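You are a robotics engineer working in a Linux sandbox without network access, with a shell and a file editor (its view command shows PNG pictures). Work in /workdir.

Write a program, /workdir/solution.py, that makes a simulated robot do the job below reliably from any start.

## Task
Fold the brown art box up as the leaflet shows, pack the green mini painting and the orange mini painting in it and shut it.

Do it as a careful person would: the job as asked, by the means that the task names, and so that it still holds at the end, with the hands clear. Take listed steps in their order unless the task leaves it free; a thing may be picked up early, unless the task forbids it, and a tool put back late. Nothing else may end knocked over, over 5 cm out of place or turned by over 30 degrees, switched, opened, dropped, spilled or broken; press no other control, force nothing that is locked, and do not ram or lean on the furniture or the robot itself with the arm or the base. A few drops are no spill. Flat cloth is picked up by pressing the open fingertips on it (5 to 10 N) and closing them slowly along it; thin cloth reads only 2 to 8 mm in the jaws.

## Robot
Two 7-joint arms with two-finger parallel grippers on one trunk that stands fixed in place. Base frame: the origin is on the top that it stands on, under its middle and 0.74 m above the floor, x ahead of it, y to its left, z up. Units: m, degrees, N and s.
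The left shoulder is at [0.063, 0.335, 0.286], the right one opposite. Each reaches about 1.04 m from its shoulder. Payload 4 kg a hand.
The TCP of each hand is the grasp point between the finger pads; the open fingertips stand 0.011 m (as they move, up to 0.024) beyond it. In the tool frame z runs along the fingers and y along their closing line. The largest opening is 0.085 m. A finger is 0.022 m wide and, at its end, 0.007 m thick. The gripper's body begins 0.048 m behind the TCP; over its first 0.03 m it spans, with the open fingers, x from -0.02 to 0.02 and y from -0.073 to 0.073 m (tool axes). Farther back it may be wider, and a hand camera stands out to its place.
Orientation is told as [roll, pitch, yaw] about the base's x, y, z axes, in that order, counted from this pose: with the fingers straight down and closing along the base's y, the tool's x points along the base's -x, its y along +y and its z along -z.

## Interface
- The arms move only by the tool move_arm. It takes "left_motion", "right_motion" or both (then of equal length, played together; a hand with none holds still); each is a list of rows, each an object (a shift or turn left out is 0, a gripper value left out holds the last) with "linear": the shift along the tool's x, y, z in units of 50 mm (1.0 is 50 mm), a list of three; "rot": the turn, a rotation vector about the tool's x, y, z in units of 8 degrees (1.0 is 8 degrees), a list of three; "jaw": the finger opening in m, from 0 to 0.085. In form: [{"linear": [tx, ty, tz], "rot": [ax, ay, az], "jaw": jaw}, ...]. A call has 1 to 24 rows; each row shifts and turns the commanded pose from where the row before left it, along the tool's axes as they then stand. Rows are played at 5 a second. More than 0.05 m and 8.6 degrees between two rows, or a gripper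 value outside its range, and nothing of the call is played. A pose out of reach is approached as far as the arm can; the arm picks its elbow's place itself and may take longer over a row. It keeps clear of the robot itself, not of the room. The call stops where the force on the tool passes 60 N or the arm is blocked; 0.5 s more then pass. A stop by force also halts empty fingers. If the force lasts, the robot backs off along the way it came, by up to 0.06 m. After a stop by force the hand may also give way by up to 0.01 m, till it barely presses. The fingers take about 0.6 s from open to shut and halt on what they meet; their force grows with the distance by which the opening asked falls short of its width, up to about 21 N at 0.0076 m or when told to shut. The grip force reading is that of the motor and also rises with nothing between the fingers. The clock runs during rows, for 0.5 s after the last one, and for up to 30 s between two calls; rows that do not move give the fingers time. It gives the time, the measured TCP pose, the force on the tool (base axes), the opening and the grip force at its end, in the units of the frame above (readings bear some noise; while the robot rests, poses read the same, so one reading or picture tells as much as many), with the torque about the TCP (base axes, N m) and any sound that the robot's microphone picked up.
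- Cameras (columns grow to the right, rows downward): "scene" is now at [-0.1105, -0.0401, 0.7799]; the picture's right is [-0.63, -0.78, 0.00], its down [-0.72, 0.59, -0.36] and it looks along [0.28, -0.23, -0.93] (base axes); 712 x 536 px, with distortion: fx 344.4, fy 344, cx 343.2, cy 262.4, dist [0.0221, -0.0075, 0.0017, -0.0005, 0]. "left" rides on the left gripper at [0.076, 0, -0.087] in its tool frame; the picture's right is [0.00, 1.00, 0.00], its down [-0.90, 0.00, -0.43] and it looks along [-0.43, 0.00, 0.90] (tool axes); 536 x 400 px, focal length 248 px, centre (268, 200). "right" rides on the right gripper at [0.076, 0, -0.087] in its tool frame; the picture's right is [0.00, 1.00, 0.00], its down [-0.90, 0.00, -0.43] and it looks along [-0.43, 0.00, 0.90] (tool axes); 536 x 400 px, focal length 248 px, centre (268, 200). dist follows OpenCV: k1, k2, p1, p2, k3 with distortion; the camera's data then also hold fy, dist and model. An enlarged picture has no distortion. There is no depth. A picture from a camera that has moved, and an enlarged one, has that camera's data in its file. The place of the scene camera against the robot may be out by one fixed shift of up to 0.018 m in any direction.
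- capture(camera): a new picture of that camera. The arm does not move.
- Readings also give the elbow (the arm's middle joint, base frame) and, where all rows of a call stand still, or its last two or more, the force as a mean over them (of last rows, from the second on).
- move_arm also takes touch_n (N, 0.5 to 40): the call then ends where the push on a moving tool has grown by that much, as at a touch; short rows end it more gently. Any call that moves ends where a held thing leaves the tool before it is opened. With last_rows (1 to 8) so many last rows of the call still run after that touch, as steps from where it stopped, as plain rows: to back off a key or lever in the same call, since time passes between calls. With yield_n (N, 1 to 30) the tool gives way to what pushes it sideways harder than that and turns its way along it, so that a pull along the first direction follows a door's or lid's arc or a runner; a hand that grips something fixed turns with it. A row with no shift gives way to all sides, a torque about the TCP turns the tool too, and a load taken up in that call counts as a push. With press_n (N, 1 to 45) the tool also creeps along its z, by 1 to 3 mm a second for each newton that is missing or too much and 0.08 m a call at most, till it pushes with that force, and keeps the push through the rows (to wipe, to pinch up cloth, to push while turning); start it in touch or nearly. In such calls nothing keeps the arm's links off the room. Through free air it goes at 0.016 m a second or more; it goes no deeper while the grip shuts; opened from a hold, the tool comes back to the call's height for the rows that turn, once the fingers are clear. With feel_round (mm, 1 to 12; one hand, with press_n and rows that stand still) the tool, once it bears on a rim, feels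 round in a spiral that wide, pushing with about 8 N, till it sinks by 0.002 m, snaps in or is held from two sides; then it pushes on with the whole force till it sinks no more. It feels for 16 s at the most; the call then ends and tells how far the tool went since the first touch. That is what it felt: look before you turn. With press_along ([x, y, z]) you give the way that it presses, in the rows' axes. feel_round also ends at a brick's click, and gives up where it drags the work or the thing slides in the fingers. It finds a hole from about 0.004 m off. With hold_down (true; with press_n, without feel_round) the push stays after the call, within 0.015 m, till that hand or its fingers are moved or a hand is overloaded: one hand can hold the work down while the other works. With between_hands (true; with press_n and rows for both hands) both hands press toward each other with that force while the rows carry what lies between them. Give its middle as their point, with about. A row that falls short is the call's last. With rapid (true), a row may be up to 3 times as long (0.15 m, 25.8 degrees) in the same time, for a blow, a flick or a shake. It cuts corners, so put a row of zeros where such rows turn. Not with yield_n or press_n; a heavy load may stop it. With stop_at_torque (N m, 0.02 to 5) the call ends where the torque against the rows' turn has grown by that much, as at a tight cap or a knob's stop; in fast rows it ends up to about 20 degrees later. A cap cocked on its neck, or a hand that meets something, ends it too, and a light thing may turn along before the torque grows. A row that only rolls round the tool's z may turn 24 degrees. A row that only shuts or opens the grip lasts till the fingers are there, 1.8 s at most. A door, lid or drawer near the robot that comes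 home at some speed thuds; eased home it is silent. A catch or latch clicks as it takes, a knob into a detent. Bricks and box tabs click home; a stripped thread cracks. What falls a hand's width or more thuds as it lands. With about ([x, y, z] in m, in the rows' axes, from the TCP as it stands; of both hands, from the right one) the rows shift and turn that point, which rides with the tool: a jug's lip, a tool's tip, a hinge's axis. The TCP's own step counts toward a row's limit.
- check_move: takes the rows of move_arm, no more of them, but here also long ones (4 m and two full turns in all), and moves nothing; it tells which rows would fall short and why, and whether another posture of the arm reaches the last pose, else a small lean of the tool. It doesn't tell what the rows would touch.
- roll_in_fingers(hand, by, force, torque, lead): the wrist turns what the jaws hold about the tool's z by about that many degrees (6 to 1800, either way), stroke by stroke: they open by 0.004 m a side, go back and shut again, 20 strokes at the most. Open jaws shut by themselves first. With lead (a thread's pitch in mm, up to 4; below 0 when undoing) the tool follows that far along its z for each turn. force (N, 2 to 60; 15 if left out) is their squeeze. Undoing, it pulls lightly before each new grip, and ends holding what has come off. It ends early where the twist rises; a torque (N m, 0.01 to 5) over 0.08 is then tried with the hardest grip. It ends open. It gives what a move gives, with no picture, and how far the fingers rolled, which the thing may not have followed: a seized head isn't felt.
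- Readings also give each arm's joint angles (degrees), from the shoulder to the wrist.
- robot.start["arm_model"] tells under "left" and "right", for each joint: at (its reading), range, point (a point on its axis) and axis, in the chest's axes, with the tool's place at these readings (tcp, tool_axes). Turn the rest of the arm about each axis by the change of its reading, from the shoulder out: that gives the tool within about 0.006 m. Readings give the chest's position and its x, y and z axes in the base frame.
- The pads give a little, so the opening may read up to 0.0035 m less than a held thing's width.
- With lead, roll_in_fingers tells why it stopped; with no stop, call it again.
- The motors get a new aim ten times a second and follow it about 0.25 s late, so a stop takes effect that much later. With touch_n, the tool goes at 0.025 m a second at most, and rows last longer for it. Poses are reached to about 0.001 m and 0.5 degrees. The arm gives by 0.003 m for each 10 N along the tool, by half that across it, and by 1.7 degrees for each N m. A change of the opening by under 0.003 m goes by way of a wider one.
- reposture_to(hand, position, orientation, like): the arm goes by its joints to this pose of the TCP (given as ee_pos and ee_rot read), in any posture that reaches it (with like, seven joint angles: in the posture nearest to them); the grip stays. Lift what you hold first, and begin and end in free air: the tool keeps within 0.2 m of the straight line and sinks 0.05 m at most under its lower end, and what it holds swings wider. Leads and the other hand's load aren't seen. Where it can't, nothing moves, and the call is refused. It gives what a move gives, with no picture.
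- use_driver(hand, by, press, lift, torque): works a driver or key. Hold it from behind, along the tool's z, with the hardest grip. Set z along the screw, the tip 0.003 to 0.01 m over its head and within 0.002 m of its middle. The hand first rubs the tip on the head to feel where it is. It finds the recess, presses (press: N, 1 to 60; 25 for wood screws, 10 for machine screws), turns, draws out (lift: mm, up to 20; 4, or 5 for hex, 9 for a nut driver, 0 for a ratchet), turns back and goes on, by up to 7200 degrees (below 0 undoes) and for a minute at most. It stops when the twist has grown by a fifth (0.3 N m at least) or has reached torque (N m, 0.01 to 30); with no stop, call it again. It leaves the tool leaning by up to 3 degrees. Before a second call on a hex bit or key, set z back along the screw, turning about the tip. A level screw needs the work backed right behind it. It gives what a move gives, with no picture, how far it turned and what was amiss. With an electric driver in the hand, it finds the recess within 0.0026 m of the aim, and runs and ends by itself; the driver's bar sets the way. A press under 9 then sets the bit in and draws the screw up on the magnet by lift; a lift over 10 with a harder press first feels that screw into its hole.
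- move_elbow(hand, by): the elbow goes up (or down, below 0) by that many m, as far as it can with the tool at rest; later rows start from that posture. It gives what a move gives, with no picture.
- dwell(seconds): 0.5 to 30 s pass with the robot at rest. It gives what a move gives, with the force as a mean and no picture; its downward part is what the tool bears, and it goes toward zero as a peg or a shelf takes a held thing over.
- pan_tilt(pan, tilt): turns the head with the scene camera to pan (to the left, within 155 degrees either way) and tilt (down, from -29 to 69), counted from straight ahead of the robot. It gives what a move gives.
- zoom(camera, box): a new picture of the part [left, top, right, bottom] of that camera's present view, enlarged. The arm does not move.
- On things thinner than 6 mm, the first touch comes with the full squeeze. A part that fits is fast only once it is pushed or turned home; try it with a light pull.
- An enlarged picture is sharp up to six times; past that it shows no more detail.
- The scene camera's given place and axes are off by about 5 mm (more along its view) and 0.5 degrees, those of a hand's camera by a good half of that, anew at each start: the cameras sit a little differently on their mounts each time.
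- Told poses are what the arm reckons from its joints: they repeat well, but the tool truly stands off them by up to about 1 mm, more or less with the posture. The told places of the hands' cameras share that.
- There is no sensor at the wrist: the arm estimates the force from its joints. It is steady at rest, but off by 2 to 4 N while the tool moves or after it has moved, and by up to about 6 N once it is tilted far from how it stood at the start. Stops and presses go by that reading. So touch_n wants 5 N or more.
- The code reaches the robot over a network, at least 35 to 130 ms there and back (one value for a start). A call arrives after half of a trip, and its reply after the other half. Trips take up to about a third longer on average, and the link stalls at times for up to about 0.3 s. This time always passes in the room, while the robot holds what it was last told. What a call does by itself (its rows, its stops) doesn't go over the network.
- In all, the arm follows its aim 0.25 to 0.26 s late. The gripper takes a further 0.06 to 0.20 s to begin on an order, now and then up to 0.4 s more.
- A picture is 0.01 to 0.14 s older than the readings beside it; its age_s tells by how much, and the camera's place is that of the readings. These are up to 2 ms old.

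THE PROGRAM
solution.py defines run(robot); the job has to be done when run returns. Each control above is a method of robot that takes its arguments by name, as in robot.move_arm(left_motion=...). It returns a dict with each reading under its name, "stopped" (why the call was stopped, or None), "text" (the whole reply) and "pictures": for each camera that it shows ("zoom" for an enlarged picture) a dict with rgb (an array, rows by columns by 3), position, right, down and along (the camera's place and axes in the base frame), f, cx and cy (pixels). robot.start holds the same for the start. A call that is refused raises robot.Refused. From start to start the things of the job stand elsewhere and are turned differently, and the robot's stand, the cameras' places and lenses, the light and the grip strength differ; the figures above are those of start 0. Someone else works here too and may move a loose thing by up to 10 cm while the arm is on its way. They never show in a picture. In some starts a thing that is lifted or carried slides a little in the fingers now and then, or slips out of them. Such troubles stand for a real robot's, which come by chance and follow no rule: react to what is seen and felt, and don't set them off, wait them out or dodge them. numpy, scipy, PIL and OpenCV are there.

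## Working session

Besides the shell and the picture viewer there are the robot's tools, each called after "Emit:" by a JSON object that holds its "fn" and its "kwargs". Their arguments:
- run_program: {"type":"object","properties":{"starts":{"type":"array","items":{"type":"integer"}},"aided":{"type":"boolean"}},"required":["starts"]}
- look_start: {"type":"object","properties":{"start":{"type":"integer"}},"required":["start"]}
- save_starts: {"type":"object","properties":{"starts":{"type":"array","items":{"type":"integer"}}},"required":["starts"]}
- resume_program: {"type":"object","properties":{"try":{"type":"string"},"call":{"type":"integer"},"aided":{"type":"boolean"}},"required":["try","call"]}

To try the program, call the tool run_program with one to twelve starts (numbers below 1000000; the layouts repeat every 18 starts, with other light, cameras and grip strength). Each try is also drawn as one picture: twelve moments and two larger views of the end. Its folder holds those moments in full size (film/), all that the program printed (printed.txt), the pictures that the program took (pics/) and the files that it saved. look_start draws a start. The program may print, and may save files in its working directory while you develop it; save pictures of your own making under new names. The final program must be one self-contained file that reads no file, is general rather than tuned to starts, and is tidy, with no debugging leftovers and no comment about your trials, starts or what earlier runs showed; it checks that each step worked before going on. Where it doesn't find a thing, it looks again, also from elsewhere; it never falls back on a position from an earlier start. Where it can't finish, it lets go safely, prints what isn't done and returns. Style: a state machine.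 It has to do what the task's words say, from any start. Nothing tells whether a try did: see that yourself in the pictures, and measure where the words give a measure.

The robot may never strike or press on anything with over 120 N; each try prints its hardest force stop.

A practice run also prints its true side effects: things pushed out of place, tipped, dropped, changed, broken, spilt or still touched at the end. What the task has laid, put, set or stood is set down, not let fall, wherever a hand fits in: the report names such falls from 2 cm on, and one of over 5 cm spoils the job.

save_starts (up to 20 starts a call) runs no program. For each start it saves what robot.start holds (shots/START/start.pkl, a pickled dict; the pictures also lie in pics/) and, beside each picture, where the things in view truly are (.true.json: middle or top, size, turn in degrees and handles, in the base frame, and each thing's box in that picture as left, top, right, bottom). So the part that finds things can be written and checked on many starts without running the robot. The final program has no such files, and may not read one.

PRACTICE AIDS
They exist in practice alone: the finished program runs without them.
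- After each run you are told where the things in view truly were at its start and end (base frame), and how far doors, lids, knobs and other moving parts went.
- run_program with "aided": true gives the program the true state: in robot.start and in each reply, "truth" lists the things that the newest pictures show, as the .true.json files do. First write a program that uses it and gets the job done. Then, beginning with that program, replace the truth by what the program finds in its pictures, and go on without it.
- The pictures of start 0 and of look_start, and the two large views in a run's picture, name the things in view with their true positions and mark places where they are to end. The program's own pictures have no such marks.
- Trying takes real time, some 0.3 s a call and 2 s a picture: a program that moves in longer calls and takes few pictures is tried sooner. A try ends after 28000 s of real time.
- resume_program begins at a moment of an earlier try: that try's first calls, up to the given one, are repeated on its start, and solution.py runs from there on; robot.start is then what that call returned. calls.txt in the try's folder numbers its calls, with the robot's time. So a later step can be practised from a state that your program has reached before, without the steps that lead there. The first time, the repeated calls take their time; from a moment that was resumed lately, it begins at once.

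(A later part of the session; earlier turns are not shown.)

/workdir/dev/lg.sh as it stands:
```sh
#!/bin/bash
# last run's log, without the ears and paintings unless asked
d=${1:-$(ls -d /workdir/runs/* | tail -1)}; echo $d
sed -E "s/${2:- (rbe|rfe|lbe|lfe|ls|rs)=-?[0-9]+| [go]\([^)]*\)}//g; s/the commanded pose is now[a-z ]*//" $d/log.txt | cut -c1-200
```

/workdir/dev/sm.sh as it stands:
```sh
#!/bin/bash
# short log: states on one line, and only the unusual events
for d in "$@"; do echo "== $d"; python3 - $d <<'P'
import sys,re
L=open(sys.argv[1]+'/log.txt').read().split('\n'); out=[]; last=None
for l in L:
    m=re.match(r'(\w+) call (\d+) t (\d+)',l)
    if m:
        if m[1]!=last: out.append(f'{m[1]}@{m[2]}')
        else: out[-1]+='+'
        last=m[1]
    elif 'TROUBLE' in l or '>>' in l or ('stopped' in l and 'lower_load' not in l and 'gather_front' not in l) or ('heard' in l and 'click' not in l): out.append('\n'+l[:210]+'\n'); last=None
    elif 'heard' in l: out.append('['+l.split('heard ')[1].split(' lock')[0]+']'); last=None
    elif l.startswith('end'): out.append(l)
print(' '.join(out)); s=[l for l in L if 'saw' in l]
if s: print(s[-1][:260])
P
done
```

Emit:
{"fn": "run_program", "kwargs": {"starts": [19,25,29,30,31,32,34,35,33,36], "aided": true}}

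```text
start 19: the program ran to its end; ended at 694 s after 341 calls; force stops 0; side effects: none; picture: runs/053_start19/film.png
truly, at the start (base frame, m): brown art box middle [0.227, -0.098, 0.002], turned 101.0 degrees; green mini painting middle [0.326, -0.299, 0.008], turned -102.0 degrees; brown art box inside top [0.225, -0.098, 0.003], turned 101.0 degrees; orange mini painting middle [0.331, 0.083, 0.008], turned -117.0 degrees; brown art box inner wall middle [0.362, -0.071, 0.002], turned to 0.0 degrees (shut 90.0, open 0.0); brown art box right front ear middle [0.296, 0.016, 0.002], turned to -0.0 degrees (shut 90.0, open 0.0); brown art box wall top middle [0.338, -0.076, 0.002], turned to -0.0 degrees (shut 90.0, open 0.0); brown art box front wall middle [0.313, -0.081, 0.002], turned to -0.0 degrees (shut 90.0, open 0.0); brown art box right side middle [0.208, -0.001, 0.002], turned to 0.0 degrees (shut 90.0, open 0.0); brown art box left front ear middle [0.334, -0.177, 0.002], turned to -0.0 degrees (shut 90.0, open 0.0); brown art box left side middle [0.246, -0.194, 0.002], turned to 0.0 degrees (shut 90.0, open 0.0); brown art box right back ear middle [0.122, -0.019, 0.002], turned to 0.0 degrees (shut 90.0, open 0.0); brown art box back wall middle [0.14, -0.115, 0.002], turned to -0.0 degrees (shut 90.0, open 0.0); brown art box left back ear middle [0.16, -0.211, 0.002], turned to 0.0 degrees (shut 90.0, open 0.0); brown art box right lid wing middle [0.039, -0.045, 0.002], turned to 0.0 degrees (shut 90.0, open 0.0); brown art box lid middle [0.059, -0.131, 0.002], turned to -0.0 degrees (shut 90.0, open 0.0)
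truly, at the end (base frame, m): brown art box middle [0.38, -0.112, 0.002], turned 92.0 degrees; green mini painting middle [0.31, -0.32, 0.008], turned -103.0 degrees; brown art box inside top [0.378, -0.112, 0.003], turned 92.0 degrees; orange mini painting middle [0.33, 0.099, 0.008], turned -117.0 degrees; yellow t-shirt middle [0.244, 0.363, 0.022], its own corners (two of the hem, then the upper outer ends) [[0.294, 0.386, 0.003], [0.24, 0.357, 0.002], [0.212, 0.425, 0.001], [0.288, 0.248, 0.002]], the middle of its top edge [0.199, 0.328, 0.002], 22% lying open; brown art box left side middle [0.382, -0.189, 0.023], turned to 88.7 degrees (shut 90.0, open 0.0)
truly, parts that move: brown art box inner wall turns from 90 (shut) to 0 (open) degrees: 0 at the start, 0 to 110.7 on the way, 96.7 at the end; brown art box right front ear turns from 90 (shut) to 0 (open) degrees: -0 at the start, -31.4 to 155.2 on the way, 89.5 at the end; brown art box wall top turns from 90 (shut) to 0 (open) degrees: -0 at the start, -0 to 99.1 on the way, 82.2 at the end; brown art box front wall turns from 90 (shut) to 0 (open) degrees: -0 at the start, -0 to 90.9 on the way, 89.4 at the end; brown art box right side turns from 90 (shut) to 0 (open) degrees: 0 at the start, 0 to 147.4 on the way, 88.7 at the end; brown art box left front ear turns from 90 (shut) to 0 (open) degrees: -0 at the start, -36.5 to 155.5 on the way, 89.5 at the end; brown art box left side turns from 90 (shut) to 0 (open) degrees: 0 at the start, 0 to 148.6 on the way, 88.7 at the end; brown art box right back ear turns from 90 (shut) to 0 (open) degrees: 0 at the start, -31.3 to 153.4 on the way, 88.5 at the end
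Trouble in raise_back: the flap was not felt between the fingers
Trouble in raise_back: the flap was not felt between the fingers
Trouble in raise_back: the flap was not felt between the fingers
stopped at None

start 25: the program ran to its end; ended at 702 s after 357 calls; force stops 0; side effects: none; picture: runs/053_start25/film.png
truly, at the start (base frame, m): brown art box middle [0.237, -0.118, 0.002], turned 84.0 degrees; green mini painting middle [0.279, -0.331, 0.008], turned 67.0 degrees; brown art box inside top [0.236, -0.118, 0.003], turned 84.0 degrees; orange mini painting middle [0.221, 0.133, 0.008], turned 131.0 degrees; brown art box left front ear middle [0.318, -0.225, 0.002], turned to -0.0 degrees (shut 90.0, open 0.0); brown art box right front ear middle [0.337, -0.03, 0.002], turned to -0.0 degrees (shut 90.0, open 0.0); brown art box left side middle [0.228, -0.216, 0.002], turned to 0.0 degrees (shut 90.0, open 0.0); brown art box inner wall middle [0.374, -0.132, 0.002], turned to 0.0 degrees (shut 90.0, open 0.0); brown art box wall top middle [0.35, -0.129, 0.002], turned to -0.0 degrees (shut 90.0, open 0.0); brown art box front wall middle [0.325, -0.127, 0.002], turned to -0.0 degrees (shut 90.0, open 0.0); brown art box right side middle [0.247, -0.021, 0.002], turned to 0.0 degrees (shut 90.0, open 0.0); brown art box left back ear middle [0.141, -0.207, 0.002], turned to 0.0 degrees (shut 90.0, open 0.0)
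truly, at the end (base frame, m): brown art box middle [0.314, -0.117, 0.002], turned 90.0 degrees; green mini painting middle [0.31, -0.157, 0.011], turned 92.0 degrees; brown art box inside top [0.312, -0.117, 0.003], turned 90.0 degrees; orange mini painting middle [0.311, -0.086, 0.011], turned 90.0 degrees; yellow t-shirt middle [0.244, 0.363, 0.022], its own corners (two of the hem, then the upper outer ends) [[0.294, 0.386, 0.003], [0.24, 0.357, 0.002], [0.212, 0.425, 0.001], [0.288, 0.248, 0.002]], the middle of its top edge [0.199, 0.328, 0.002], 22% lying open; brown art box left side middle [0.314, -0.194, 0.023], turned to 89.0 degrees (shut 90.0, open 0.0)
truly, parts that move: brown art box left front ear turns from 90 (shut) to 0 (open) degrees: -0 at the start, -41.1 to 149.8 on the way, 89.5 at the end; brown art box right front ear turns from 90 (shut) to 0 (open) degrees: -0 at the start, -37.7 to 153.4 on the way, 89.5 at the end; brown art box left side turns from 90 (shut) to 0 (open) degrees: 0 at the start, 0 to 149.7 on the way, 89 at the end; brown art box inner wall turns from 90 (shut) to 0 (open) degrees: 0 at the start, 0 to 112.7 on the way, 96.4 at the end; brown art box wall top turns from 90 (shut) to 0 (open) degrees: -0 at the start, -0 to 98.9 on the way, 82.6 at the end; brown art box front wall turns from 90 (shut) to 0 (open) degrees: -0 at the start, -0 to 90.9 on the way, 89.4 at the end; brown art box right side turns from 90 (shut) to 0 (open) degrees: 0 at the start, -0.1 to 148.9 on the way, 89 at the end; brown art box left back ear turns from 90 (shut) to 0 (open) degrees: 0 at the start, -41.1 to 158.9 on the way, 90.8 at the end
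The box is folded, packed and shut.

start 29: the program ran to its end; ended at 833 s after 395 calls; force stops 0; side effects: none; picture: runs/053_start29/film.png
truly, at the start (base frame, m): brown art box middle [0.245, -0.114, 0.002], turned 50.0 degrees; green mini painting middle [0.158, -0.295, 0.008], turned 11.0 degrees; brown art box inside top [0.243, -0.113, 0.003], turned 50.0 degrees; orange mini painting middle [0.271, 0.168, 0.008], turned 101.0 degrees; brown art box right side middle [0.308, -0.039, 0.002], turned to 0.0 degrees (shut 90.0, open 0.0); brown art box right front ear middle [0.377, -0.097, 0.002], turned to -0.0 degrees (shut 90.0, open 0.0); brown art box right back ear middle [0.24, 0.017, 0.002], turned to 0.0 degrees (shut 90.0, open 0.0); brown art box front wall middle [0.312, -0.171, 0.002], turned to -0.0 degrees (shut 90.0, open 0.0); brown art box wall top middle [0.331, -0.187, 0.002], turned to -0.0 degrees (shut 90.0, open 0.0); brown art box back wall middle [0.177, -0.058, 0.002], turned to -0.0 degrees (shut 90.0, open 0.0); brown art box right lid wing middle [0.168, 0.065, 0.002], turned to 0.0 degrees (shut 90.0, open 0.0); brown art box inner wall middle [0.35, -0.203, 0.002], turned to 0.0 degrees (shut 90.0, open 0.0); brown art box lid middle [0.113, -0.004, 0.002], turned to -0.0 degrees (shut 90.0, open 0.0); brown art box left side middle [0.182, -0.19, 0.002], turned to 0.0 degrees (shut 90.0, open 0.0); brown art box left front ear middle [0.251, -0.247, 0.002], turned to -0.0 degrees (shut 90.0, open 0.0); brown art box left back ear middle [0.115, -0.133, 0.002], turned to 0.0 degrees (shut 90.0, open 0.0)
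truly, at the end (base frame, m): brown art box middle [0.315, -0.112, 0.002], turned 90.0 degrees; brown art box inside top [0.313, -0.112, 0.003], turned 90.0 degrees; orange mini painting middle [0.312, -0.082, 0.011], turned 90.0 degrees; yellow t-shirt middle [0.244, 0.363, 0.022], its own corners (two of the hem, then the upper outer ends) [[0.294, 0.386, 0.003], [0.24, 0.357, 0.002], [0.212, 0.425, 0.001], [0.288, 0.248, 0.002]], the middle of its top edge [0.199, 0.328, 0.002], 22% lying open
truly, parts that move: brown art box right side turns from 90 (shut) to 0 (open) degrees: 0 at the start, -0.1 to 148.4 on the way, 89.1 at the end; brown art box right front ear turns from 90 (shut) to 0 (open) degrees: -0 at the start, -35.7 to 150.3 on the way, 89.5 at the end; brown art box right back ear turns from 90 (shut) to 0 (open) degrees: 0 at the start, -35.6 to 151.3 on the way, 89.4 at the end; brown art box front wall turns from 90 (shut) to 0 (open) degrees: -0 at the start, -0 to 90.7 on the way, 89.3 at the end; brown art box wall top turns from 90 (shut) to 0 (open) degrees: -0 at the start, -0 to 98.9 on the way, 83.9 at the end; brown art box back wall turns from 90 (shut) to 0 (open) degrees: -0 at the start, -0.2 to 90.6 on the way, 88.1 at the end; brown art box right lid wing turns from 90 (shut) to 0 (open) degrees: 0 at the start, -0.1 to 154.9 on the way, 90.4 at the end; brown art box inner wall turns from 90 (shut) to 0 (open) degrees: 0 at the start, 0 to 109.7 on the way, 95.1 at the end
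The box is folded, packed and shut.

start 30: the program ran to its end; ended at 698 s after 352 calls; force stops 0; side effects: none; picture: runs/053_start30/film.png
truly, at the start (base frame, m): brown art box middle [0.232, -0.108, 0.002], turned 78.0 degrees; green mini painting middle [0.254, -0.315, 0.008], turned -62.0 degrees; brown art box inside top [0.231, -0.108, 0.003], turned 78.0 degrees; orange mini painting middle [0.108, 0.14, 0.008], turned -86.0 degrees; brown art box right front ear middle [0.34, -0.03, 0.002], turned to -0.0 degrees (shut 90.0, open 0.0); brown art box inner wall middle [0.367, -0.136, 0.002], turned to 0.0 degrees (shut 90.0, open 0.0); brown art box wall top middle [0.343, -0.131, 0.002], turned to -0.0 degrees (shut 90.0, open 0.0); brown art box front wall middle [0.319, -0.126, 0.002], turned to -0.0 degrees (shut 90.0, open 0.0); brown art box right side middle [0.252, -0.012, 0.002], turned to 0.0 degrees (shut 90.0, open 0.0); brown art box left front ear middle [0.301, -0.222, 0.002], turned to -0.0 degrees (shut 90.0, open 0.0)
truly, at the end (base frame, m): brown art box inside top [0.316, -0.117, 0.003], turned 90.0 degrees; orange mini painting middle [0.315, -0.086, 0.011], turned -91.0 degrees; yellow t-shirt middle [0.244, 0.363, 0.022], its own corners (two of the hem, then the upper outer ends) [[0.294, 0.386, 0.003], [0.24, 0.357, 0.002], [0.212, 0.425, 0.001], [0.288, 0.248, 0.002]], the middle of its top edge [0.199, 0.328, 0.002], 22% lying open; brown art box left side middle [0.317, -0.194, 0.023], turned to 89.0 degrees (shut 90.0, open 0.0)
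truly, parts that move: brown art box right front ear turns from 90 (shut) to 0 (open) degrees: -0 at the start, -37 to 153.8 on the way, 89.5 at the end; brown art box inner wall turns from 90 (shut) to 0 (open) degrees: 0 at the start, 0 to 109.6 on the way, 95.5 at the end; brown art box wall top turns from 90 (shut) to 0 (open) degrees: -0 at the start, -0 to 98.9 on the way, 83.5 at the end; brown art box front wall turns from 90 (shut) to 0 (open) degrees: -0 at the start, -0 to 90.7 on the way, 89.3 at the end; brown art box right side turns from 90 (shut) to 0 (open) degrees: 0 at the start, 0 to 148.8 on the way, 89 at the end; brown art box left front ear turns from 90 (shut) to 0 (open) degrees: -0 at the start, -50.9 to 151 on the way, 89.5 at the end; brown art box left side turns from 90 (shut) to 0 (open) degrees: 0 at the start, 0 to 152.3 on the way, 89 at the end; brown art box back wall turns from 90 (shut) to 0 (open) degrees: -0 at the start, -0.2 to 90.7 on the way, 89.1 at the end
The box is folded, packed and shut.

start 31: the program ran to its end; ended at 783 s after 379 calls; force stops 0; side effects: none; picture: runs/053_start31/film.png
truly, at the start (base frame, m): brown art box middle [0.2, -0.142, 0.002], turned 72.0 degrees; green mini painting middle [0.177, -0.335, 0.008], turned -49.0 degrees; brown art box inside top [0.198, -0.141, 0.003], turned 72.0 degrees; orange mini painting middle [0.204, 0.068, 0.008], turned -51.0 degrees; brown art box right front ear middle [0.316, -0.077, 0.002], turned to -0.0 degrees (shut 90.0, open 0.0); brown art box inner wall middle [0.33, -0.185, 0.002], turned to 0.0 degrees (shut 90.0, open 0.0); brown art box wall top middle [0.307, -0.177, 0.002], turned to -0.0 degrees (shut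 90.0, open 0.0); brown art box front wall middle [0.284, -0.17, 0.002], turned to -0.0 degrees (shut 90.0, open 0.0); brown art box right side middle [0.231, -0.049, 0.002], turned to 0.0 degrees (shut 90.0, open 0.0); brown art box left front ear middle [0.255, -0.263, 0.002], turned to -0.0 degrees (shut 90.0, open 0.0)
truly, at the end (base frame, m): brown art box middle [0.314, -0.114, 0.002], turned 90.0 degrees; green mini painting middle [0.311, -0.153, 0.011], turned -89.0 degrees; brown art box inside top [0.313, -0.114, 0.003], turned 90.0 degrees; orange mini painting middle [0.312, -0.082, 0.011], turned -90.0 degrees; yellow t-shirt middle [0.244, 0.363, 0.022], its own corners (two of the hem, then the upper outer ends) [[0.294, 0.386, 0.003], [0.24, 0.357, 0.002], [0.212, 0.425, 0.001], [0.288, 0.248, 0.002]], the middle of its top edge [0.199, 0.328, 0.002], 22% lying open
truly, parts that move: brown art box right front ear turns from 90 (shut) to 0 (open) degrees: -0 at the start, -28.4 to 151 on the way, 89.5 at the end; brown art box inner wall turns from 90 (shut) to 0 (open) degrees: 0 at the start, 0 to 109.2 on the way, 96 at the end; brown art box wall top turns from 90 (shut) to 0 (open) degrees: -0 at the start, -0 to 98.7 on the way, 83 at the end; brown art box front wall turns from 90 (shut) to 0 (open) degrees: -0 at the start, -0 to 90.8 on the way, 89.3 at the end; brown art box right side turns from 90 (shut) to 0 (open) degrees: 0 at the start, 0 to 146.7 on the way, 89.1 at the end; brown art box left front ear turns from 90 (shut) to 0 (open) degrees: -0 at the start, -36.5 to 153.5 on the way, 89.5 at the end; brown art box left side turns from 90 (shut) to 0 (open) degrees: 0 at the start, 0 to 148.6 on the way, 89.1 at the end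; brown art box back wall turns from 90 (shut) to 0 (open) degrees: -0 at the start, -0.2 to 90.6 on the way, 87 at the end
The box is folded, packed and shut.

start 32: the program ran to its end; ended at 874 s after 423 calls; force stops 0; side effects: art box on the floor; picture: runs/053_start32/film.png
truly, at the start (base frame, m): brown art box middle [0.289, -0.408, 0.002], turned 76.0 degrees; green mini painting middle [0.168, -0.586, 0.008], turned 142.0 degrees; brown art box inside top [0.287, -0.407, 0.003], turned 76.0 degrees; orange mini painting middle [0.298, -0.143, 0.008], turned 76.0 degrees; yellow t-shirt middle [0.294, 0.113, 0.022], its own corners (two of the hem, then the upper outer ends) [[0.344, 0.136, 0.003], [0.29, 0.107, 0.002], [0.262, 0.175, 0.001], [0.338, -0.002, 0.002]], the middle of its top edge [0.249, 0.078, 0.002], 22% lying open
truly, at the end (base frame, m): brown art box middle [0.569, -0.099, -0.738], turned 54.0 degrees; green mini painting middle [0.55, -0.136, -0.729], turned 52.0 degrees; brown art box inside top [0.568, -0.098, -0.737], turned 54.0 degrees; orange mini painting middle [0.601, -0.074, -0.729], turned 56.0 degrees; yellow t-shirt middle [0.294, 0.113, 0.022], its own corners (two of the hem, then the upper outer ends) [[0.344, 0.136, 0.003], [0.29, 0.107, 0.002], [0.262, 0.175, 0.001], [0.338, -0.002, 0.002]], the middle of its top edge [0.249, 0.078, 0.002], 22% lying open
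truly, parts that move: brown art box left front ear turns from 90 (shut) to 0 (open) degrees: -0 at the start, -28.2 to 153.7 on the way, 89.5 at the end; brown art box inner wall turns from 90 (shut) to 0 (open) degrees: 0 at the start, 0 to 110.4 on the way, 97.1 at the end; brown art box wall top turns from 90 (shut) to 0 (open) degrees: -0 at the start, -0 to 97.9 on the way, 81.8 at the end; brown art box front wall turns from 90 (shut) to 0 (open) degrees: -0 at the start, -0 to 91.1 on the way, 89.4 at the end; brown art box left side turns from 90 (shut) to 0 (open) degrees: 0 at the start, 0 to 146.7 on the way, 88.7 at the end; brown art box right front ear turns from 90 (shut) to 0 (open) degrees: -0 at the start, -30.6 to 154.8 on the way, 89.5 at the end; brown art box left back ear turns from 90 (shut) to 0 (open) degrees: 0 at the start, -28.2 to 163.8 on the way, 95.2 at the end; brown art box right side turns from 90 (shut) to 0 (open) degrees: 0 at the start, -0.1 to 147.3 on the way, 88.7 at the end
Trouble in shut: a move stopped: out of reach
Trouble in shut: a move stopped: out of reach
stopped at None

start 34: the program ran to its end; ended at 752 s after 379 calls; force stops 0; side effects: none; picture: runs/053_start34/film.png
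truly, at the start (base frame, m): brown art box middle [0.216, -0.128, 0.002], turned 89.0 degrees; green mini painting middle [0.173, -0.334, 0.008], turned -14.0 degrees; brown art box inside top [0.214, -0.128, 0.003], turned 89.0 degrees; orange mini painting middle [0.243, 0.104, 0.008], turned 21.0 degrees; brown art box inner wall middle [0.354, -0.132, 0.002], turned to 0.0 degrees (shut 90.0, open 0.0); brown art box right front ear middle [0.309, -0.032, 0.002], turned to -0.0 degrees (shut 90.0, open 0.0); brown art box wall top middle [0.329, -0.131, 0.002], turned to -0.0 degrees (shut 90.0, open 0.0); brown art box front wall middle [0.304, -0.13, 0.002], turned to -0.0 degrees (shut 90.0, open 0.0); brown art box left front ear middle [0.304, -0.228, 0.002], turned to -0.0 degrees (shut 90.0, open 0.0); brown art box right side middle [0.218, -0.03, 0.002], turned to 0.0 degrees (shut 90.0, open 0.0); brown art box left side middle [0.213, -0.226, 0.002], turned to 0.0 degrees (shut 90.0, open 0.0)
truly, at the end (base frame, m): brown art box inside top [0.31, -0.111, 0.003], turned 90.0 degrees; orange mini painting middle [0.309, -0.081, 0.011], turned 90.0 degrees; yellow t-shirt middle [0.244, 0.363, 0.022], its own corners (two of the hem, then the upper outer ends) [[0.294, 0.386, 0.003], [0.24, 0.357, 0.002], [0.212, 0.425, 0.001], [0.288, 0.248, 0.002]], the middle of its top edge [0.199, 0.328, 0.002], 22% lying open
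truly, parts that move: brown art box inner wall turns from 90 (shut) to 0 (open) degrees: 0 at the start, 0 to 112.1 on the way, 95.8 at the end; brown art box right front ear turns from 90 (shut) to 0 (open) degrees: -0 at the start, -41.2 to 152.2 on the way, 89.5 at the end; brown art box wall top turns from 90 (shut) to 0 (open) degrees: -0 at the start, -0 to 98.7 on the way, 83.1 at the end; brown art box front wall turns from 90 (shut) to 0 (open) degrees: -0 at the start, -0 to 90.8 on the way, 89.3 at the end; brown art box left front ear turns from 90 (shut) to 0 (open) degrees: -0 at the start, -39 to 154.1 on the way, 89.5 at the end; brown art box right side turns from 90 (shut) to 0 (open) degrees: 0 at the start, 0 to 149.8 on the way, 89.1 at the end; brown art box left side turns from 90 (shut) to 0 (open) degrees: 0 at the start, 0 to 149.2 on the way, 89.1 at the end; brown art box back wall turns from 90 (shut) to 0 (open) degrees: -0 at the start, -0.2 to 90.6 on the way, 88.8 at the end
The box is folded, packed and shut.

start 35: the program ran to its end; ended at 749 s after 383 calls; force stops 0; side effects: none; picture: runs/053_start35/film.png
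truly, at the start (base frame, m): brown art box middle [0.194, -0.121, 0.002], turned 95.0 degrees; green mini painting middle [0.212, -0.325, 0.008], turned 111.0 degrees; brown art box inside top [0.193, -0.121, 0.003], turned 95.0 degrees; orange mini painting middle [0.302, 0.101, 0.008], turned 54.0 degrees; brown art box inner wall middle [0.331, -0.108, 0.002], turned to 0.0 degrees (shut 90.0, open 0.0); brown art box wall top middle [0.307, -0.11, 0.002], turned to -0.0 degrees (shut 90.0, open 0.0); brown art box right front ear middle [0.275, -0.015, 0.002], turned to -0.0 degrees (shut 90.0, open 0.0); brown art box front wall middle [0.282, -0.113, 0.002], turned to -0.0 degrees (shut 90.0, open 0.0); brown art box left front ear middle [0.293, -0.21, 0.002], turned to -0.0 degrees (shut 90.0, open 0.0)
truly, at the end (base frame, m): brown art box middle [0.312, -0.113, 0.002], turned 90.0 degrees; brown art box inside top [0.31, -0.113, 0.003], turned 90.0 degrees; orange mini painting middle [0.308, -0.081, 0.011], turned 90.0 degrees; yellow t-shirt middle [0.244, 0.363, 0.022], its own corners (two of the hem, then the upper outer ends) [[0.294, 0.386, 0.003], [0.24, 0.357, 0.002], [0.212, 0.425, 0.001], [0.288, 0.248, 0.002]], the middle of its top edge [0.199, 0.328, 0.002], 22% lying open
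truly, parts that move: brown art box inner wall turns from 90 (shut) to 0 (open) degrees: 0 at the start, 0 to 112.4 on the way, 94.1 at the end; brown art box wall top turns from 90 (shut) to 0 (open) degrees: -0 at the start, -0 to 98.8 on the way, 84.9 at the end; brown art box right front ear turns from 90 (shut) to 0 (open) degrees: -0 at the start, -34.3 to 151.5 on the way, 89.5 at the end; brown art box front wall turns from 90 (shut) to 0 (open) degrees: -0 at the start, -0 to 90.8 on the way, 89.3 at the end; brown art box left front ear turns from 90 (shut) to 0 (open) degrees: -0 at the start, -39.1 to 152 on the way, 89.5 at the end; brown art box left side turns from 90 (shut) to 0 (open) degrees: 0 at the start, 0 to 149.2 on the way, 89 at the end; brown art box right side turns from 90 (shut) to 0 (open) degrees: 0 at the start, 0 to 148.1 on the way, 89 at the end; brown art box back wall turns from 90 (shut) to 0 (open) degrees: -0 at the start, -0.2 to 90.6 on the way, 89.5 at the end
Trouble in pack: a move stopped: stopped in row 9 (right hand): the held thing left the tool; the commanded pose is now the measured one
The box is folded, packed and shut.

start 33: the program ran to its end; ended at 685 s after 338 calls; force stops 0; side effects: none; picture: runs/053_start33/film.png
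truly, at the start (base frame, m): brown art box middle [0.262, -0.5, 0.002], turned 73.0 degrees; green mini painting middle [0.131, -0.662, 0.008], turned -2.0 degrees; brown art box inside top [0.261, -0.5, 0.003], turned 73.0 degrees; orange mini painting middle [0.203, -0.21, 0.008], turned -63.0 degrees; yellow t-shirt middle [0.294, 0.013, 0.022], its own corners (two of the hem, then the upper outer ends) [[0.344, 0.036, 0.003], [0.29, 0.007, 0.002], [0.262, 0.075, 0.001], [0.338, -0.102, 0.002]], the middle of its top edge [0.249, -0.022, 0.002], 22% lying open; brown art box left back ear middle [0.15, -0.568, 0.002], turned to 0.0 degrees (shut 90.0, open 0.0); brown art box left side middle [0.233, -0.594, 0.002], turned to 0.0 degrees (shut 90.0, open 0.0); brown art box left lid wing middle [0.07, -0.533, 0.002], turned to 0.0 degrees (shut 90.0, open 0.0); brown art box left front ear middle [0.319, -0.621, 0.002], turned to -0.0 degrees (shut 90.0, open 0.0); box leaflet middle [-0.128, -0.475, 0.133], turned 90.0 degrees
truly, at the end (base frame, m): brown art box middle [0.433, -0.209, 0.002], turned 92.0 degrees; green mini painting middle [0.131, -0.662, 0.008], turned -2.0 degrees; brown art box inside top [0.431, -0.209, 0.003], turned 92.0 degrees; orange mini painting middle [0.35, -0.61, 0.008], turned -46.0 degrees; brown art box left side middle [0.436, -0.286, 0.023], turned to 88.7 degrees (shut 90.0, open 0.0); brown art box left back ear middle [0.371, -0.263, 0.025], turned to 87.7 degrees (shut 90.0, open 0.0); brown art box left front ear middle [0.498, -0.257, 0.023], turned to 89.5 degrees (shut 90.0, open 0.0); brown art box left lid wing middle [0.261, -0.287, 0.018], turned to 88.7 degrees (shut 90.0, open 0.0); brown art box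 wall top middle [0.497, -0.207, 0.045], turned to 81.9 degrees (shut 90.0, open 0.0); brown art box inner wall middle [0.493, -0.207, 0.024], turned to 97.1 degrees (shut 90.0, open 0.0); brown art box front wall middle [0.5, -0.207, 0.023], turned to 89.4 degrees (shut 90.0, open 0.0); brown art box back wall middle [0.345, -0.212, 0.003], turned to -0.7 degrees (shut 90.0, open 0.0); yellow t-shirt middle [0.294, 0.013, 0.022], its own corners (two of the hem, then the upper outer ends) [[0.344, 0.036, 0.003], [0.29, 0.007, 0.002], [0.262, 0.075, 0.001], [0.338, -0.102, 0.002]], the middle of its top edge [0.249, -0.022, 0.002], 22% lying open
truly, parts that move: brown art box left back ear turns from 90 (shut) to 0 (open) degrees: 0 at the start, -38.5 to 155.3 on the way, 87.7 at the end; brown art box left side turns from 90 (shut) to 0 (open) degrees: 0 at the start, 0 to 149.1 on the way, 88.7 at the end; brown art box left lid wing turns from 90 (shut) to 0 (open) degrees: 0 at the start, 0 to 152.1 on the way, 88.7 at the end; brown art box left front ear turns from 90 (shut) to 0 (open) degrees: -0 at the start, -38.6 to 155.9 on the way, 89.5 at the end; brown art box inner wall turns from 90 (shut) to 0 (open) degrees: 0 at the start, 0 to 115.1 on the way, 97.1 at the end; brown art box wall top turns from 90 (shut) to 0 (open) degrees: -0 at the start, -0 to 98.4 on the way, 81.9 at the end; brown art box front wall turns from 90 (shut) to 0 (open) degrees: -0 at the start, -0 to 90.9 on the way, 89.4 at the end; brown art box right front ear turns from 90 (shut) to 0 (open) degrees: -0 at the start, -27.9 to 161.1 on the way, 89.5 at the end
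Trouble in raise_back: the flap was not felt between the fingers
Trouble in raise_back: the flap was not felt between the fingers
Trouble in raise_back: the flap was not felt between the fingers
stopped at None

start 36: the program ran to its end; ended at 632 s after 309 calls; force stops 0; side effects: none; picture: runs/053_start36/film.png
truly, at the start (base frame, m): brown art box middle [0.232, -0.256, 0.002], turned 114.0 degrees; green mini painting middle [0.256, -0.433, 0.008], turned 68.0 degrees; brown art box inside top [0.23, -0.257, 0.003], turned 114.0 degrees; orange mini painting middle [0.205, -0.031, 0.008], turned 145.0 degrees; brown art box right front ear middle [0.275, -0.13, 0.002], turned to -0.0 degrees (shut 90.0, open 0.0); brown art box inner wall middle [0.358, -0.201, 0.002], turned to 0.0 degrees (shut 90.0, open 0.0); brown art box wall top middle [0.336, -0.21, 0.002], turned to -0.0 degrees (shut 90.0, open 0.0); brown art box front wall middle [0.313, -0.22, 0.002], turned to -0.0 degrees (shut 90.0, open 0.0); brown art box right side middle [0.192, -0.166, 0.002], turned to 0.0 degrees (shut 90.0, open 0.0); brown art box left front ear middle [0.354, -0.309, 0.002], turned to -0.0 degrees (shut 90.0, open 0.0); yellow t-shirt middle [0.244, 0.263, 0.022], its own corners (two of the hem, then the upper outer ends) [[0.294, 0.286, 0.003], [0.24, 0.257, 0.002], [0.212, 0.325, 0.001], [0.288, 0.148, 0.002]], the middle of its top edge [0.199, 0.228, 0.002], 22% lying open; brown art box right back ear middle [0.112, -0.202, 0.002], turned to 0.0 degrees (shut 90.0, open 0.0); brown art box left side middle [0.272, -0.346, 0.002], turned to 0.0 degrees (shut 90.0, open 0.0); brown art box back wall middle [0.151, -0.292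, 0.002], turned to -0.0 degrees (shut 90.0, open 0.0); brown art box left back ear middle [0.191, -0.381, 0.002], turned to 0.0 degrees (shut 90.0, open 0.0)
truly, at the end (base frame, m): brown art box middle [0.232, -0.256, 0.002], turned 114.0 degrees; green mini painting middle [0.226, 0.084, 0.008], turned 69.0 degrees; brown art box inside top [0.23, -0.257, 0.003], turned 114.0 degrees; orange mini painting middle [0.205, -0.031, 0.008], turned 145.0 degrees; yellow t-shirt middle [0.244, 0.263, 0.022], its own corners (two of the hem, then the upper outer ends) [[0.294, 0.286, 0.003], [0.24, 0.257, 0.002], [0.212, 0.325, 0.001], [0.288, 0.148, 0.002]], the middle of its top edge [0.199, 0.228, 0.002], 22% lying open; brown art box left front ear middle [0.354, -0.309, 0.002], turned to -0.0 degrees (shut 90.0, open 0.0); brown art box left side middle [0.272, -0.346, 0.002], turned to 0.0 degrees (shut 90.0, open 0.0); brown art box left back ear middle [0.191, -0.381, 0.002], turned to 0.0 degrees (shut 90.0, open 0.0); brown art box left lid wing middle [0.108, -0.407, 0.002], turned to 0.0 degrees (shut 90.0, open 0.0); brown art box front wall middle [0.313, -0.22, 0.002], turned to -0.0 degrees (shut 90.0, open 0.0); brown art box wall top middle [0.336, -0.21, 0.002], turned to -0.0 degrees (shut 90.0, open 0.0); brown art box inner wall middle [0.358, -0.201, 0.002], turned to 0.0 degrees (shut 90.0, open 0.0)
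truly, parts that move: brown art box right front ear turns from 90 (shut) to 0 (open) degrees: -0 at the start, -0 to -0 on the way, -0 at the end; brown art box inner wall turns from 90 (shut) to 0 (open) degrees: 0 at the start, 0 to 0 on the way, 0 at the end; brown art box wall top turns from 90 (shut) to 0 (open) degrees: -0 at the start, -0 to -0 on the way, -0 at the end; brown art box front wall turns from 90 (shut) to 0 (open) degrees: -0 at the start, -0 to -0 on the way, -0 at the end; brown art box right side turns from 90 (shut) to 0 (open) degrees: 0 at the start, 0 to 0 on the way, 0 at the end; brown art box left front ear turns from 90 (shut) to 0 (open) degrees: -0 at the start, -0 to -0 on the way, -0 at the end; brown art box right back ear turns from 90 (shut) to 0 (open) degrees: 0 at the start, 0 to 0 on the way, 0 at the end; brown art box left side turns from 90 (shut) to 0 (open) degrees: 0 at the start, 0 to 0 on the way, 0 at the end
Not done: laying the blank ready, raising the sides, folding the ears in, locking the front wall, folding the lid, raising the back wall, packing the paintings, shutting the lid
```

```bash
cd /workdir; dev/sm.sh runs/053_* | grep -v "^ $" | grep -v "force on the tool changed" | cut -c1-300; for d in runs/053_*; do echo $d $(grep -c reposture $d/calls.txt); done
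```

```text
== runs/053_start19
survey@0 place_blank@9+++++ calibrate_left@52 raise_sides@63+++++ tuck_ears@120++++ lock_front@156+ [click, click] lock_front@211 move_forward@215+ crease_lid@225+++++ move_inward@279 raise_back@283 
   TROUBLE Trouble('the flap was not felt between the fingers')
 raise_back@301 
   TROUBLE Trouble('the flap was not felt between the fingers')
 raise_back@322 
   TROUBLE Trouble('the flap was not felt between the fingers')
 raise_back@341 end t 694
   saw 376.0,-115.1,1.5 back wall=0 | true bw=-1 fw=89 iw=97 rbe=91 rfe=90 rlw=88 rs=89 lbe=88 lfe=90 ls=89 wt=82 box 377,-113,1 t1 g(310,-320,8,-13,t0) o(330,99,8,-27,t0)
== runs/053_start25
survey@0 place_blank@10++++ calibrate_left@39 raise_sides@49++++ tuck_ears@87++++ lock_front@127+ [click, click] lock_front@181 move_forward@185+ crease_lid@195++++++ move_inward@254 raise_back@256+ move_back@277+ pack@287+++ shut@329 check_shut@349 end t 702
   saw 315.6,-115.2,0.2 lid=87 | true bw=89 fw=89 iw=96 rfe=90 rlw=89 l=91 lf=89 lbe=90 lfe=90 llw=90 ls=89 wt=83 box 314,-117,0 t0 g(310,-157,11,2,t0) o(311,-86,11,0,t0)
== runs/053_start29
survey@0 place_blank@8++++++ calibrate_left@60 raise_sides@72++++ tuck_ears@110 
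   stopped stopped in row 3 (right hand): the held thing left the tool; the commanded pose is now the tuck_ears:1327>fold_ears:845
   stopped stopped in row 3 (right hand): the held thing left the tool; the commanded pose is now the tuck_ears:1327>fold_ears:845
 tuck_ears@128+++ lock_front@150+ [click, click] lock_front@205 move_forward@209+ crease_lid@219++++++ move_inward@281 raise_back@283+ move_back@310+ pack@322+++ shut@368 check_shut@388 end t 833
   saw 315.0,-113.8,-0.2 lid=87 | true bw=88 fw=89 iw=95 rbe=91 rlw=90 l=92 lf=88 lbe=89 lfe=90 llw=90 ls=89 wt=84 box 315,-112,0 t0 g(309,-155,11,1,t0) o(312,-82,11,0,t0)
== runs/053_start30
survey@0 place_blank@8+++ calibrate_left@29 raise_sides@39++++ tuck_ears@79++++ lock_front@116+ [click, click] lock_front@170 move_forward@175+ crease_lid@185++++++ move_inward@245 raise_back@247+ move_back@268+ pack@278+++ shut@322 check_shut@343 end t 698
   saw 318.9,-115.7,-0.7 lid=87 | true bw=89 fw=89 iw=96 rfe=90 rlw=88 l=91 lf=89 lbe=90 lfe=90 llw=90 ls=89 wt=84 box 318,-117,0 t0 g(313,-155,11,0,t0) o(315,-86,11,-1,t0)
== runs/053_start31
survey@0 place_blank@9++++ calibrate_left@36 raise_sides@47++++ tuck_ears@85++++ lock_front@123+ [click, click] lock_front@175 move_forward@179++ crease_lid@208++++++ move_inward@268 raise_back@270+ move_back@298+ pack@310+++ shut@352 check_shut@372 end t 783
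   saw 313.1,-112.9,-0.4 lid=87 | true bw=87 fw=89 iw=96 rbe=89 rlw=89 l=93 lf=86 lbe=89 lfe=90 llw=90 ls=89 wt=83 box 314,-114,0 t0 g(311,-153,11,1,t0) o(312,-82,11,0,t0)
== runs/053_start32
survey@0 place_blank@11++++++++ calibrate_left@75 raise_sides@85++++ tuck_ears@123++++ lock_front@160+ [click, click] lock_front@219 move_forward@224+ crease_lid@236++++++ move_inward@296+ raise_back@308+ move_back@330+ pack@342+++ shut@385 
   >> ['left hand out of reach, approached as far as the arm can: row 11 (row 11: the arm would meet the other arm; short by 0.007 m and 0.0 degrees)'] shut:1426>shut_lid:970
   TROUBLE Trouble('a move stopped: out of reach')
 shut@402 
   heard thud, thud shut:1426>shut_lid:970
   >> ['left hand out of reach, approached as far as the arm can: row 4 (row 4: the arm would meet the other arm; short by 0.012 m and 0.0 degrees)'] shut:1426>shut_lid:971
   TROUBLE Trouble('a move stopped: out of reach')
 shut@423 end t 873
   saw 441.4,-111.9,-7.2 | true bw=43 fw=89 iw=97 rbe=95 rlw=88 rs=89 lf=59 lbe=88 llw=90 ls=89 wt=82 box 441,-112,-7 t0 g(434,-152,11,-6,t0) o(439,-81,11,-7,t0)
== runs/053_start33
survey@0 place_blank@12+++++++ calibrate_left@70 raise_sides@80++++ tuck_ears@120++++ lock_front@158+ [click, click] lock_front@214 move_forward@218+ crease_lid@228+++++ move_inward@276+ raise_back@289 
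   TROUBLE Trouble('the flap was not felt between the fingers')
 raise_back@305 
   TROUBLE Trouble('the flap was not felt between the fingers')
 raise_back@321 
   TROUBLE Trouble('the flap was not felt between the fingers')
 raise_back@338 end t 685
   saw 428.9,-210.0,0.9 back wall=0 | true fw=89 iw=97 rbe=88 rfe=90 rlw=89 rs=89 lbe=86 lfe=90 ls=89 wt=82 box 429,-209,1 t1 g(131,-662,8,88,t0) o(350,-610,8,44,t0)
== runs/053_start34
survey@0 place_blank@9+++ calibrate_left@29 raise_sides@40++++ tuck_ears@81++++ lock_front@120+ [click, click] lock_front@175 move_forward@179+ crease_lid@189++++++ move_inward@248 raise_back@250+ move_back@276+ pack@288++++ shut@352 check_shut@372 end t 752
   saw 310.6,-109.8,0.4 lid=87 | true bw=89 fw=89 iw=96 rfe=90 rlw=89 l=92 lf=88 lbe=89 lfe=90 llw=91 ls=89 wt=83 box 312,-111,0 t0 g(308,-152,11,1,t0) o(309,-81,11,0,t0)
== runs/053_start35
survey@0 place_blank@10++++ calibrate_left@36 raise_sides@49++++ tuck_ears@87 
   stopped stopped in row 19 (right hand): the held thing left the tool; the commanded pose is now th tuck_ears:1327>fold_ears:843
 tuck_ears@103+++ lock_front@125+ [click, click] lock_front@178 move_forward@182+ crease_lid@192++++++ move_inward@255 raise_back@257+ move_back@280+ pack@290 
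   stopped stopped in row 9 (right hand): the held thing left the tool; the commanded pose is now the pack:1421>carry:1560>carry:1122
   TROUBLE Trouble('a move stopped: stopped in row 9 (right hand): the held thing left the tool; the commanded pose is now the measured one')
 pack@306++++ shut@355 check_shut@375 end t 748
   saw 311.9,-112.2,0.5 lid=87 | true bw=90 fw=89 iw=94 rbe=90 rlw=89 l=91 lf=89 lbe=90 lfe=90 llw=90 ls=89 wt=85 box 312,-113,0 t0 g(310,-155,11,1,t0) o(308,-81,11,0,t0)
== runs/053_start36
survey@0 place_blank@8+++++++++++++++++++ end t 632
   saw 233.5,-255.5,23.4 | true  box 232,-256,24 t0 g(226,84,8,-21,t0) o(205,-31,8,55,t0)
runs/053_start19 3
runs/053_start25 2
runs/053_start29 5
runs/053_start30 2
runs/053_start31 4
runs/053_start32 4
runs/053_start33 4
runs/053_start34 2
runs/053_start35 2
runs/053_start36 20
```

```bash
cd /workdir; for s in 19 33; do grep "flap=" runs/053_start$s/log.txt | cut -c1-150; done; dev/lg.sh runs/053_start36 | grep -v "^place\|stopped" | cut -c1-250 | head -14; echo; dev/lg.sh runs/053_start32 | sed -n '/^shut/,$p' | cut -c1-200;  awk '$1>=385' runs/053_start32/moves.txt | sed -E 's/shut:[0-9]+>//; s/ w[0-9.]+//g' | cut -c1-250 | head -40
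```

```text
   saw 371.3,-115.8,0.5 flap=50 | true rbe=91 rs=89 lbe=89 lfe=90 ls=89 wt=82 box 371,-115,0 t0 g(310,-320,8,-13,t0) o(330,99,8,-27,t0)
   saw 421.0,-304.8,-15.3 flap=59 | true iw=97 rbe=88 rs=89 lbe=86 ls=89 wt=82 box 421,-304,-15 t0 g(131,-662,8,88,t0) o(350,-610,8,44,t0)
runs/053_start36
survey call 0 t 0
   edges 407.0 -504.0 {'tray': (329.0, -115.0) mm, 0.0 degrees, 'lid': (372.0, -120.0) mm, 0.0 degrees, 'back': (372.0, -115.0) mm, 0.0 degrees, 'pack': (314.0, -115.0) mm, 0.0 degrees} {'green': (252
   saw 233.8,-255.8,23.4 | true  box 232,-256,24 t0
   carry green Grip(hand='right', turn=0, camera=0, lean=15) (257.7, -432.5) mm, -23.0 degrees -> (230.0, 84.0) mm, -22.0 degrees | true  box 232,-256,24 t0
   saw 233.7,-255.3,23.4 | true  box 232,-256,24 t0
   saw 234.1,-255.5,23.5 | true  box 232,-256,24 t0
   saw 233.8,-255.4,23.4 | true  box 232,-256,24 t0
   saw 233.6,-255.4,23.4 | true  box 232,-256,24 t0
   saw 233.6,-255.5,23.5 | true  box 232,-256,24 t0
   saw 233.8,-255.6,23.4 | true  box 232,-256,24 t0
   saw 233.4,-255.4,23.5 | true  box 232,-256,24 t0
   saw 233.8,-255.4,23.4 | true  box 232,-256,24 t0
   saw 233.7,-255.6,23.4 | true  box 232,-256,24 t0

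shut call 385 t 783
   saw 364.3,-115.0,0.2 | true fw=89 iw=97 rlw=88 lf=59 llw=90 wt=82 box 364,-115,0 t0
   >> ['left hand out of reach, approached as far as the arm can: row 11 (row 11: the arm would meet the other arm; short by 0.007 m and 0.0 degrees)'] shut:1426>shut_lid:970
   TROUBLE Trouble('a move stopped: out of reach')
shut call 402 t 827
   saw 441.4,-111.9,-7.2 | true bw=43 fw=89 iw=97 rlw=88 lf=59 llw=90 wt=82 box 441,-112,-7 t0
   heard thud, thud shut:1426>shut_lid:970
   >> ['left hand out of reach, approached as far as the arm can: row 4 (row 4: the arm would meet the other arm; short by 0.012 m and 0.0 degrees)'] shut:1426>shut_lid:971
   TROUBLE Trouble('a move stopped: out of reach')
shut call 423 t 873
end t 873
386 786 inspect:1557>inspect:672>look_down:629>fly:258>travel:239 | l [401.1 381.1 262.2] F[-1.8  0.7  0.6] | r [ 364.8 -127.3  230.8] F[ 0.  -0.3  0.4] || J [ 23   9  37 108  -6  66  16] [ 35  13   2 107   0  60  57]
388 792 shut_lid:967>approach:757>stand_by:639>fly:258>travel:239 | l [340.9 147.3 173.4] F[-1.9 -0.6  0.4] | r [ 421.2 -314.8  174.2] F[ 0.6 -0.6 -0.8] || J [ 29  14  -4 118   2  48 145] [ 23  18  26 114 -10  50   9]
389 794 shut_lid:967>approach:758>travel:239 | l [ 149.7 -114.   202.7] F[-1.4 -0.1 -1. ] | r [ 421.3 -314.8  174.1] F[ 0.2 -1.  -0.3] || J [ 72  26 -10  94   5  61  96] [ 23  18  26 114 -10  50   9]
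390 797 shut_lid:967>approach:759>travel:239 | l [ 150.3 -113.4  202.9] F[-2.1 -0.4 -1. ] | r [ 450.7 -114.5   98. ] F[ 0.  -1.1 -1.5] || J [ 71  26 -10  94   5  61  97] [ 30  56  19  68 -23  93  -8]
391 798 shut_lid:968 | l [ 149.8 -113.8  107.1] F[-2.8 -0.4 -3.6] | r [ 450.4 -114.6   66.6] F[-0.3 -1.8  0.1] || J [ 73  34  -9 101   7  46  95] [ 30  59  18  69 -24  90  -7]
392 800 shut_lid:969 | l [ 149.9 -113.7  107.6] F[-2.1 -0.4 -3.3] | r [ 452.1 -114.6   60.3] F[-0.6 -2.3  9.5] || J [ 73  34  -9 101   7  46  95] [ 29  60  18  69 -24  90  -7]
393 804 shut_lid:970 | l [ 278.5 -112.9  168.1] F[-1.2 -1.2 -0.1] | r [ 452.2 -114.6   60.1] F[-0.5 -2.3  9.1] || J [ 94  40  51  90 -33  67 144] [ 29  60  18  69 -24  90  -7]
394 806 let_go:1450 | l [ 278.2 -112.9  168.2] F[-1.  -1.1  0.2] | r [ 452.5 -114.4   60.6] F[-0.3 -0.5  1.1] || J [ 94  40  51  90 -33  66 144] [ 29  60  18  69 -24  89  -7]
395 808 let_go:1451 | l [ 278.3 -112.8  168.2] F[-1.  -1.4 -0.5] | r [ 450.4 -115.3  165.1] F[-0.5 -1.4 -2.4] || J [ 94  40  51  90 -33  67 144] [ 29  51  18  66 -21 100 -10]
396 810 let_go:1450 | l [ 278.3 -112.8  168.2] F[-0.9 -1.4 -0.3] | r [ 450.3 -115.2  164.6] F[-0.9 -1.9 -1.7] || J [ 94  40  51  90 -33  67 144] [ 29  51  18  66 -21 100 -10]
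397 810 let_go:1451 | l [ 278.2 -112.8  170.5] F[-0.8 -1.7 -0.8] | r [ 450.3 -115.2  164.6] F[-0.8 -2.  -2.2] || J [ 94  40  51  90 -32  67 144] [ 29  51  18  66 -21 100 -10]
398 814 let_go:1454>rest:633>fly:258>travel:239 | l [ 278.2 -112.8  170.3] F[-0.8 -1.4 -0.9] | r [ 417.1 -561.   255.8] F[ 0.6 -1.3  0. ] || J [ 94  40  51  90 -32  67 144] [-12  19  28  95 -10  68  43]
399 815 let_go:1454>rest:633>fly:258>travel:244 | l [ 278.2 -112.9  170.3] F[-1.2 -1.3 -0.9] | r [ 420.6 -559.2  260.8] F[ 0.6 -1.7 -0.1] || J [ 94  40  51  90 -32  67 144] [-12  20  28  93 -10  70  42]
400 820 let_go:1454>rest:633>fly:258>travel:239 | l [400.1 381.6 258.8] F[-2.   0.9  1.4] | r [ 420.5 -559.2  260.8] F[ 0.5 -1.5  0.4] || J [ 53  40 104 109 -40  85  60] [-12  20  28  93 -10  70  42]
401 821 let_go:1454>rest:633>fly:258>travel:244 | l [401.1 382.2 260.9] F[-1.8  1.5  2. ] | r [ 420.5 -559.2  260.8] F[ 0.5 -1.6  0.5] || J [ 53  40 104 108 -39  85  60] [-12  20  28  93 -10  70  42]
402 827 let_go:1454>rest:633>fly:261>reposture:252 | l [401.  381.7 261.4] F[-1.5  0.6  0.4] | r [ 420.5 -559.2  260.8] F[ 0.3 -2.3  0.3] || J [-13   8  -5 106   1  65   8] [-12  20  28  93 -10  70  42]
403 830 inspect:1557>inspect:672>look_down:629>fly:258>travel:239 | l [400.8 381.8 261.3] F[-1.6  0.9  0.3] | r [ 364.3 -123.6  232.1] F[ 0.2 -2.  -0.8] || J [-13   8  -5 106   1  65   8] [ 30  13  -5 106   1  61  55]
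405 836 inspect:1557>inspect:672>look_down:629>fly:258>travel:239 | l [400.9 381.7 261.3] F[-1.9  0.9  0.7] | r [ 363.8 -104.   231.9] F[ 0.8 -2.3  0.1] || J [-13   8  -5 106   1  65   8] [  56   14   24  106   -7   61 -119]
407 842 shut_lid:967>approach:757>stand_by:639>fly:258>travel:239 | l [341.  148.8 174.9] F[-1.4  1.9 -0.9] | r [ 419.5 -310.   174.4] F[ 0.8 -1.5 -0.7] || J [ -4  20 -47 117  19  51 134] [ 14  17  14 114  -6  50  -4]
408 843 shut_lid:967>approach:757>stand_by:639>fly:258>travel:244 | l [341.1 149.  174.8] F[-1.4  1.9 -0.5] | r [ 420.4 -312.3  174.3] F[-0.1 -1.1 -0.9] || J [ -5  20 -47 117  19  51 134] [ 14  17  14 114  -6  50  -4]
409 845 shut_lid:967>approach:758>travel:239 | l [229.3 -84.2 205.3] F[-1.8 -0.5  1.2] | r [ 420.4 -312.2  174.2] F[-0.1 -0.9 -0.7] || J [ 39  32 -44  94  24  65  98] [ 14  17  14 114  -6  50  -4]
410 848 shut_lid:967>approach:759>travel:239 | l [229.3 -84.  205. ] F[-1.8  0.4  1.2] | r [ 526.3 -123.9   97.7] F[-0.5 -1.2 -1. ] || J [ 39  32 -45  94  24  65  98] [ 19  64   9  49 -19 101 -18]
411 849 shut_lid:968 | l [228.9 -83.3 109.2] F[ 0.1  0.6 -0.5] | r [ 525.7 -123.6   67.2] F[-1.  -2.3 -0.9] || J [ 42  39 -40 102  31  51  92] [ 19  66   8  50 -19  98 -17]
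412 851 shut_lid:969 | l [229.1 -83.4 109.8] F[0.2 0.7 0. ] | r [ 527.3 -123.2   56.1] F[-0.1 -1.1  1.3] || J [ 42  39 -40 102  31  51  92] [ 19  67   8  49 -19  97 -17]
413 855 shut_lid:970 | l [ 377.9 -103.1  169.4] F[ 0.1 -1.  -0.1] | r [ 526.7 -123.4   55.8] F[-0.8 -1.6 -1.6] || J [ 32  44 -41  78  29  69 112] [ 19  67   8  50 -19  97 -17]
414 856 shut_lid:971 | l [ 390.8 -104.5  145. ] F[-1.1  1.7  0.4] | r [ 526.8 -123.4   55.9] F[-1.  -1.6 -1.5] || J [ 32  47 -40  78  31  67 112] [ 19  67   8  50 -19  97 -17]
415 858 let_go:1450 | l [ 390.7 -104.5  145.2] F[-1.5  2.2  0.2] | r [ 526.8 -123.4   55.8] F[-1.2 -1.5 -1.5] || J [ 32  47 -40  78  31  67 112] [ 19  67   8  50 -19  97 -17]
416 859 let_go:1451 | l [ 390.7 -104.5  145.2] F[-1.5  1.9  0.5] | r [ 526.2 -123.3  170.1] F[-0.3 -0.5 -2.1] || J [ 32  47 -40  78  31  67 112] [ 18  60   5  44 -17 109 -22]
417 861 let_go:1450 | l [ 390.7 -104.5  145.1] F[-1.4  1.9  0.3] | r [ 526.2 -123.2  169.6] F[-0.3 -1.  -2.1] || J [ 32  47 -40  78  31  67 112] [ 18  60   5  44 -17 109 -22]
418 862 let_go:1451 | l [ 389.7 -104.1  169.2] F[-3.4 -0.5  0.3] | r [ 526.2 -123.2  169.6] F[-0.5 -0.9 -2.1] || J [ 31  45 -41  76  30  70 113] [ 18  60   5  44 -17 109 -22]
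419 865 let_go:1454>rest:633>fly:258>travel:239 | l [ 389.9 -104.2  169.5] F[-3.   0.2  0.1] | r [ 417.9 -559.9  260.6] F[ 0.2 -0.8 -0.5] || J [ 32  45 -41  76  30  70 113] [-25  18  11  93  -4  69  36]
420 866 let_go:1454>rest:633>fly:258>travel:244 | l [ 389.9 -104.2  169.5] F[-2.6  0.2  0. ] | r [ 421.  -559.6  260.8] F[-0.4 -1.1  0.9] || J [ 32  45 -41  76  30  70 113] [-25  18  10  93  -4  69  37]
421 872 let_go:1454>rest:633>fly:258>travel:239 | l [410.5 367.6 256.4] F[-0.7  1.2 -0.2] | r [ 420.8 -559.6  260.7] F[ 0.  -1.7  0.1] || J [ -7   9   0 106   0  64  14] [-25  18  10  93  -4  69  37]
422 873 let_go:1454>rest:633>fly:258>travel:239 | l [400.5 381.8 259.2] F[-3.4  1.2  1. ] | r [ 420.7 -559.7  260.7] F[ 0.6 -1.2  0. ] || J [ -8   8   1 107   0  65   9] [-25  18  10  93  -4  69  37]
423 873 let_go:1454>rest:633>fly:258>travel:244 | l [400.5 381.7 261.2] F[-3.2  1.6  0.3] | r [ 420.8 -559.7  260.7] F[ 0.2 -1.2 -0.1] || J [ -8   8   1 107   0  65   9] [-25  18  10  93  -4  69  37]
```

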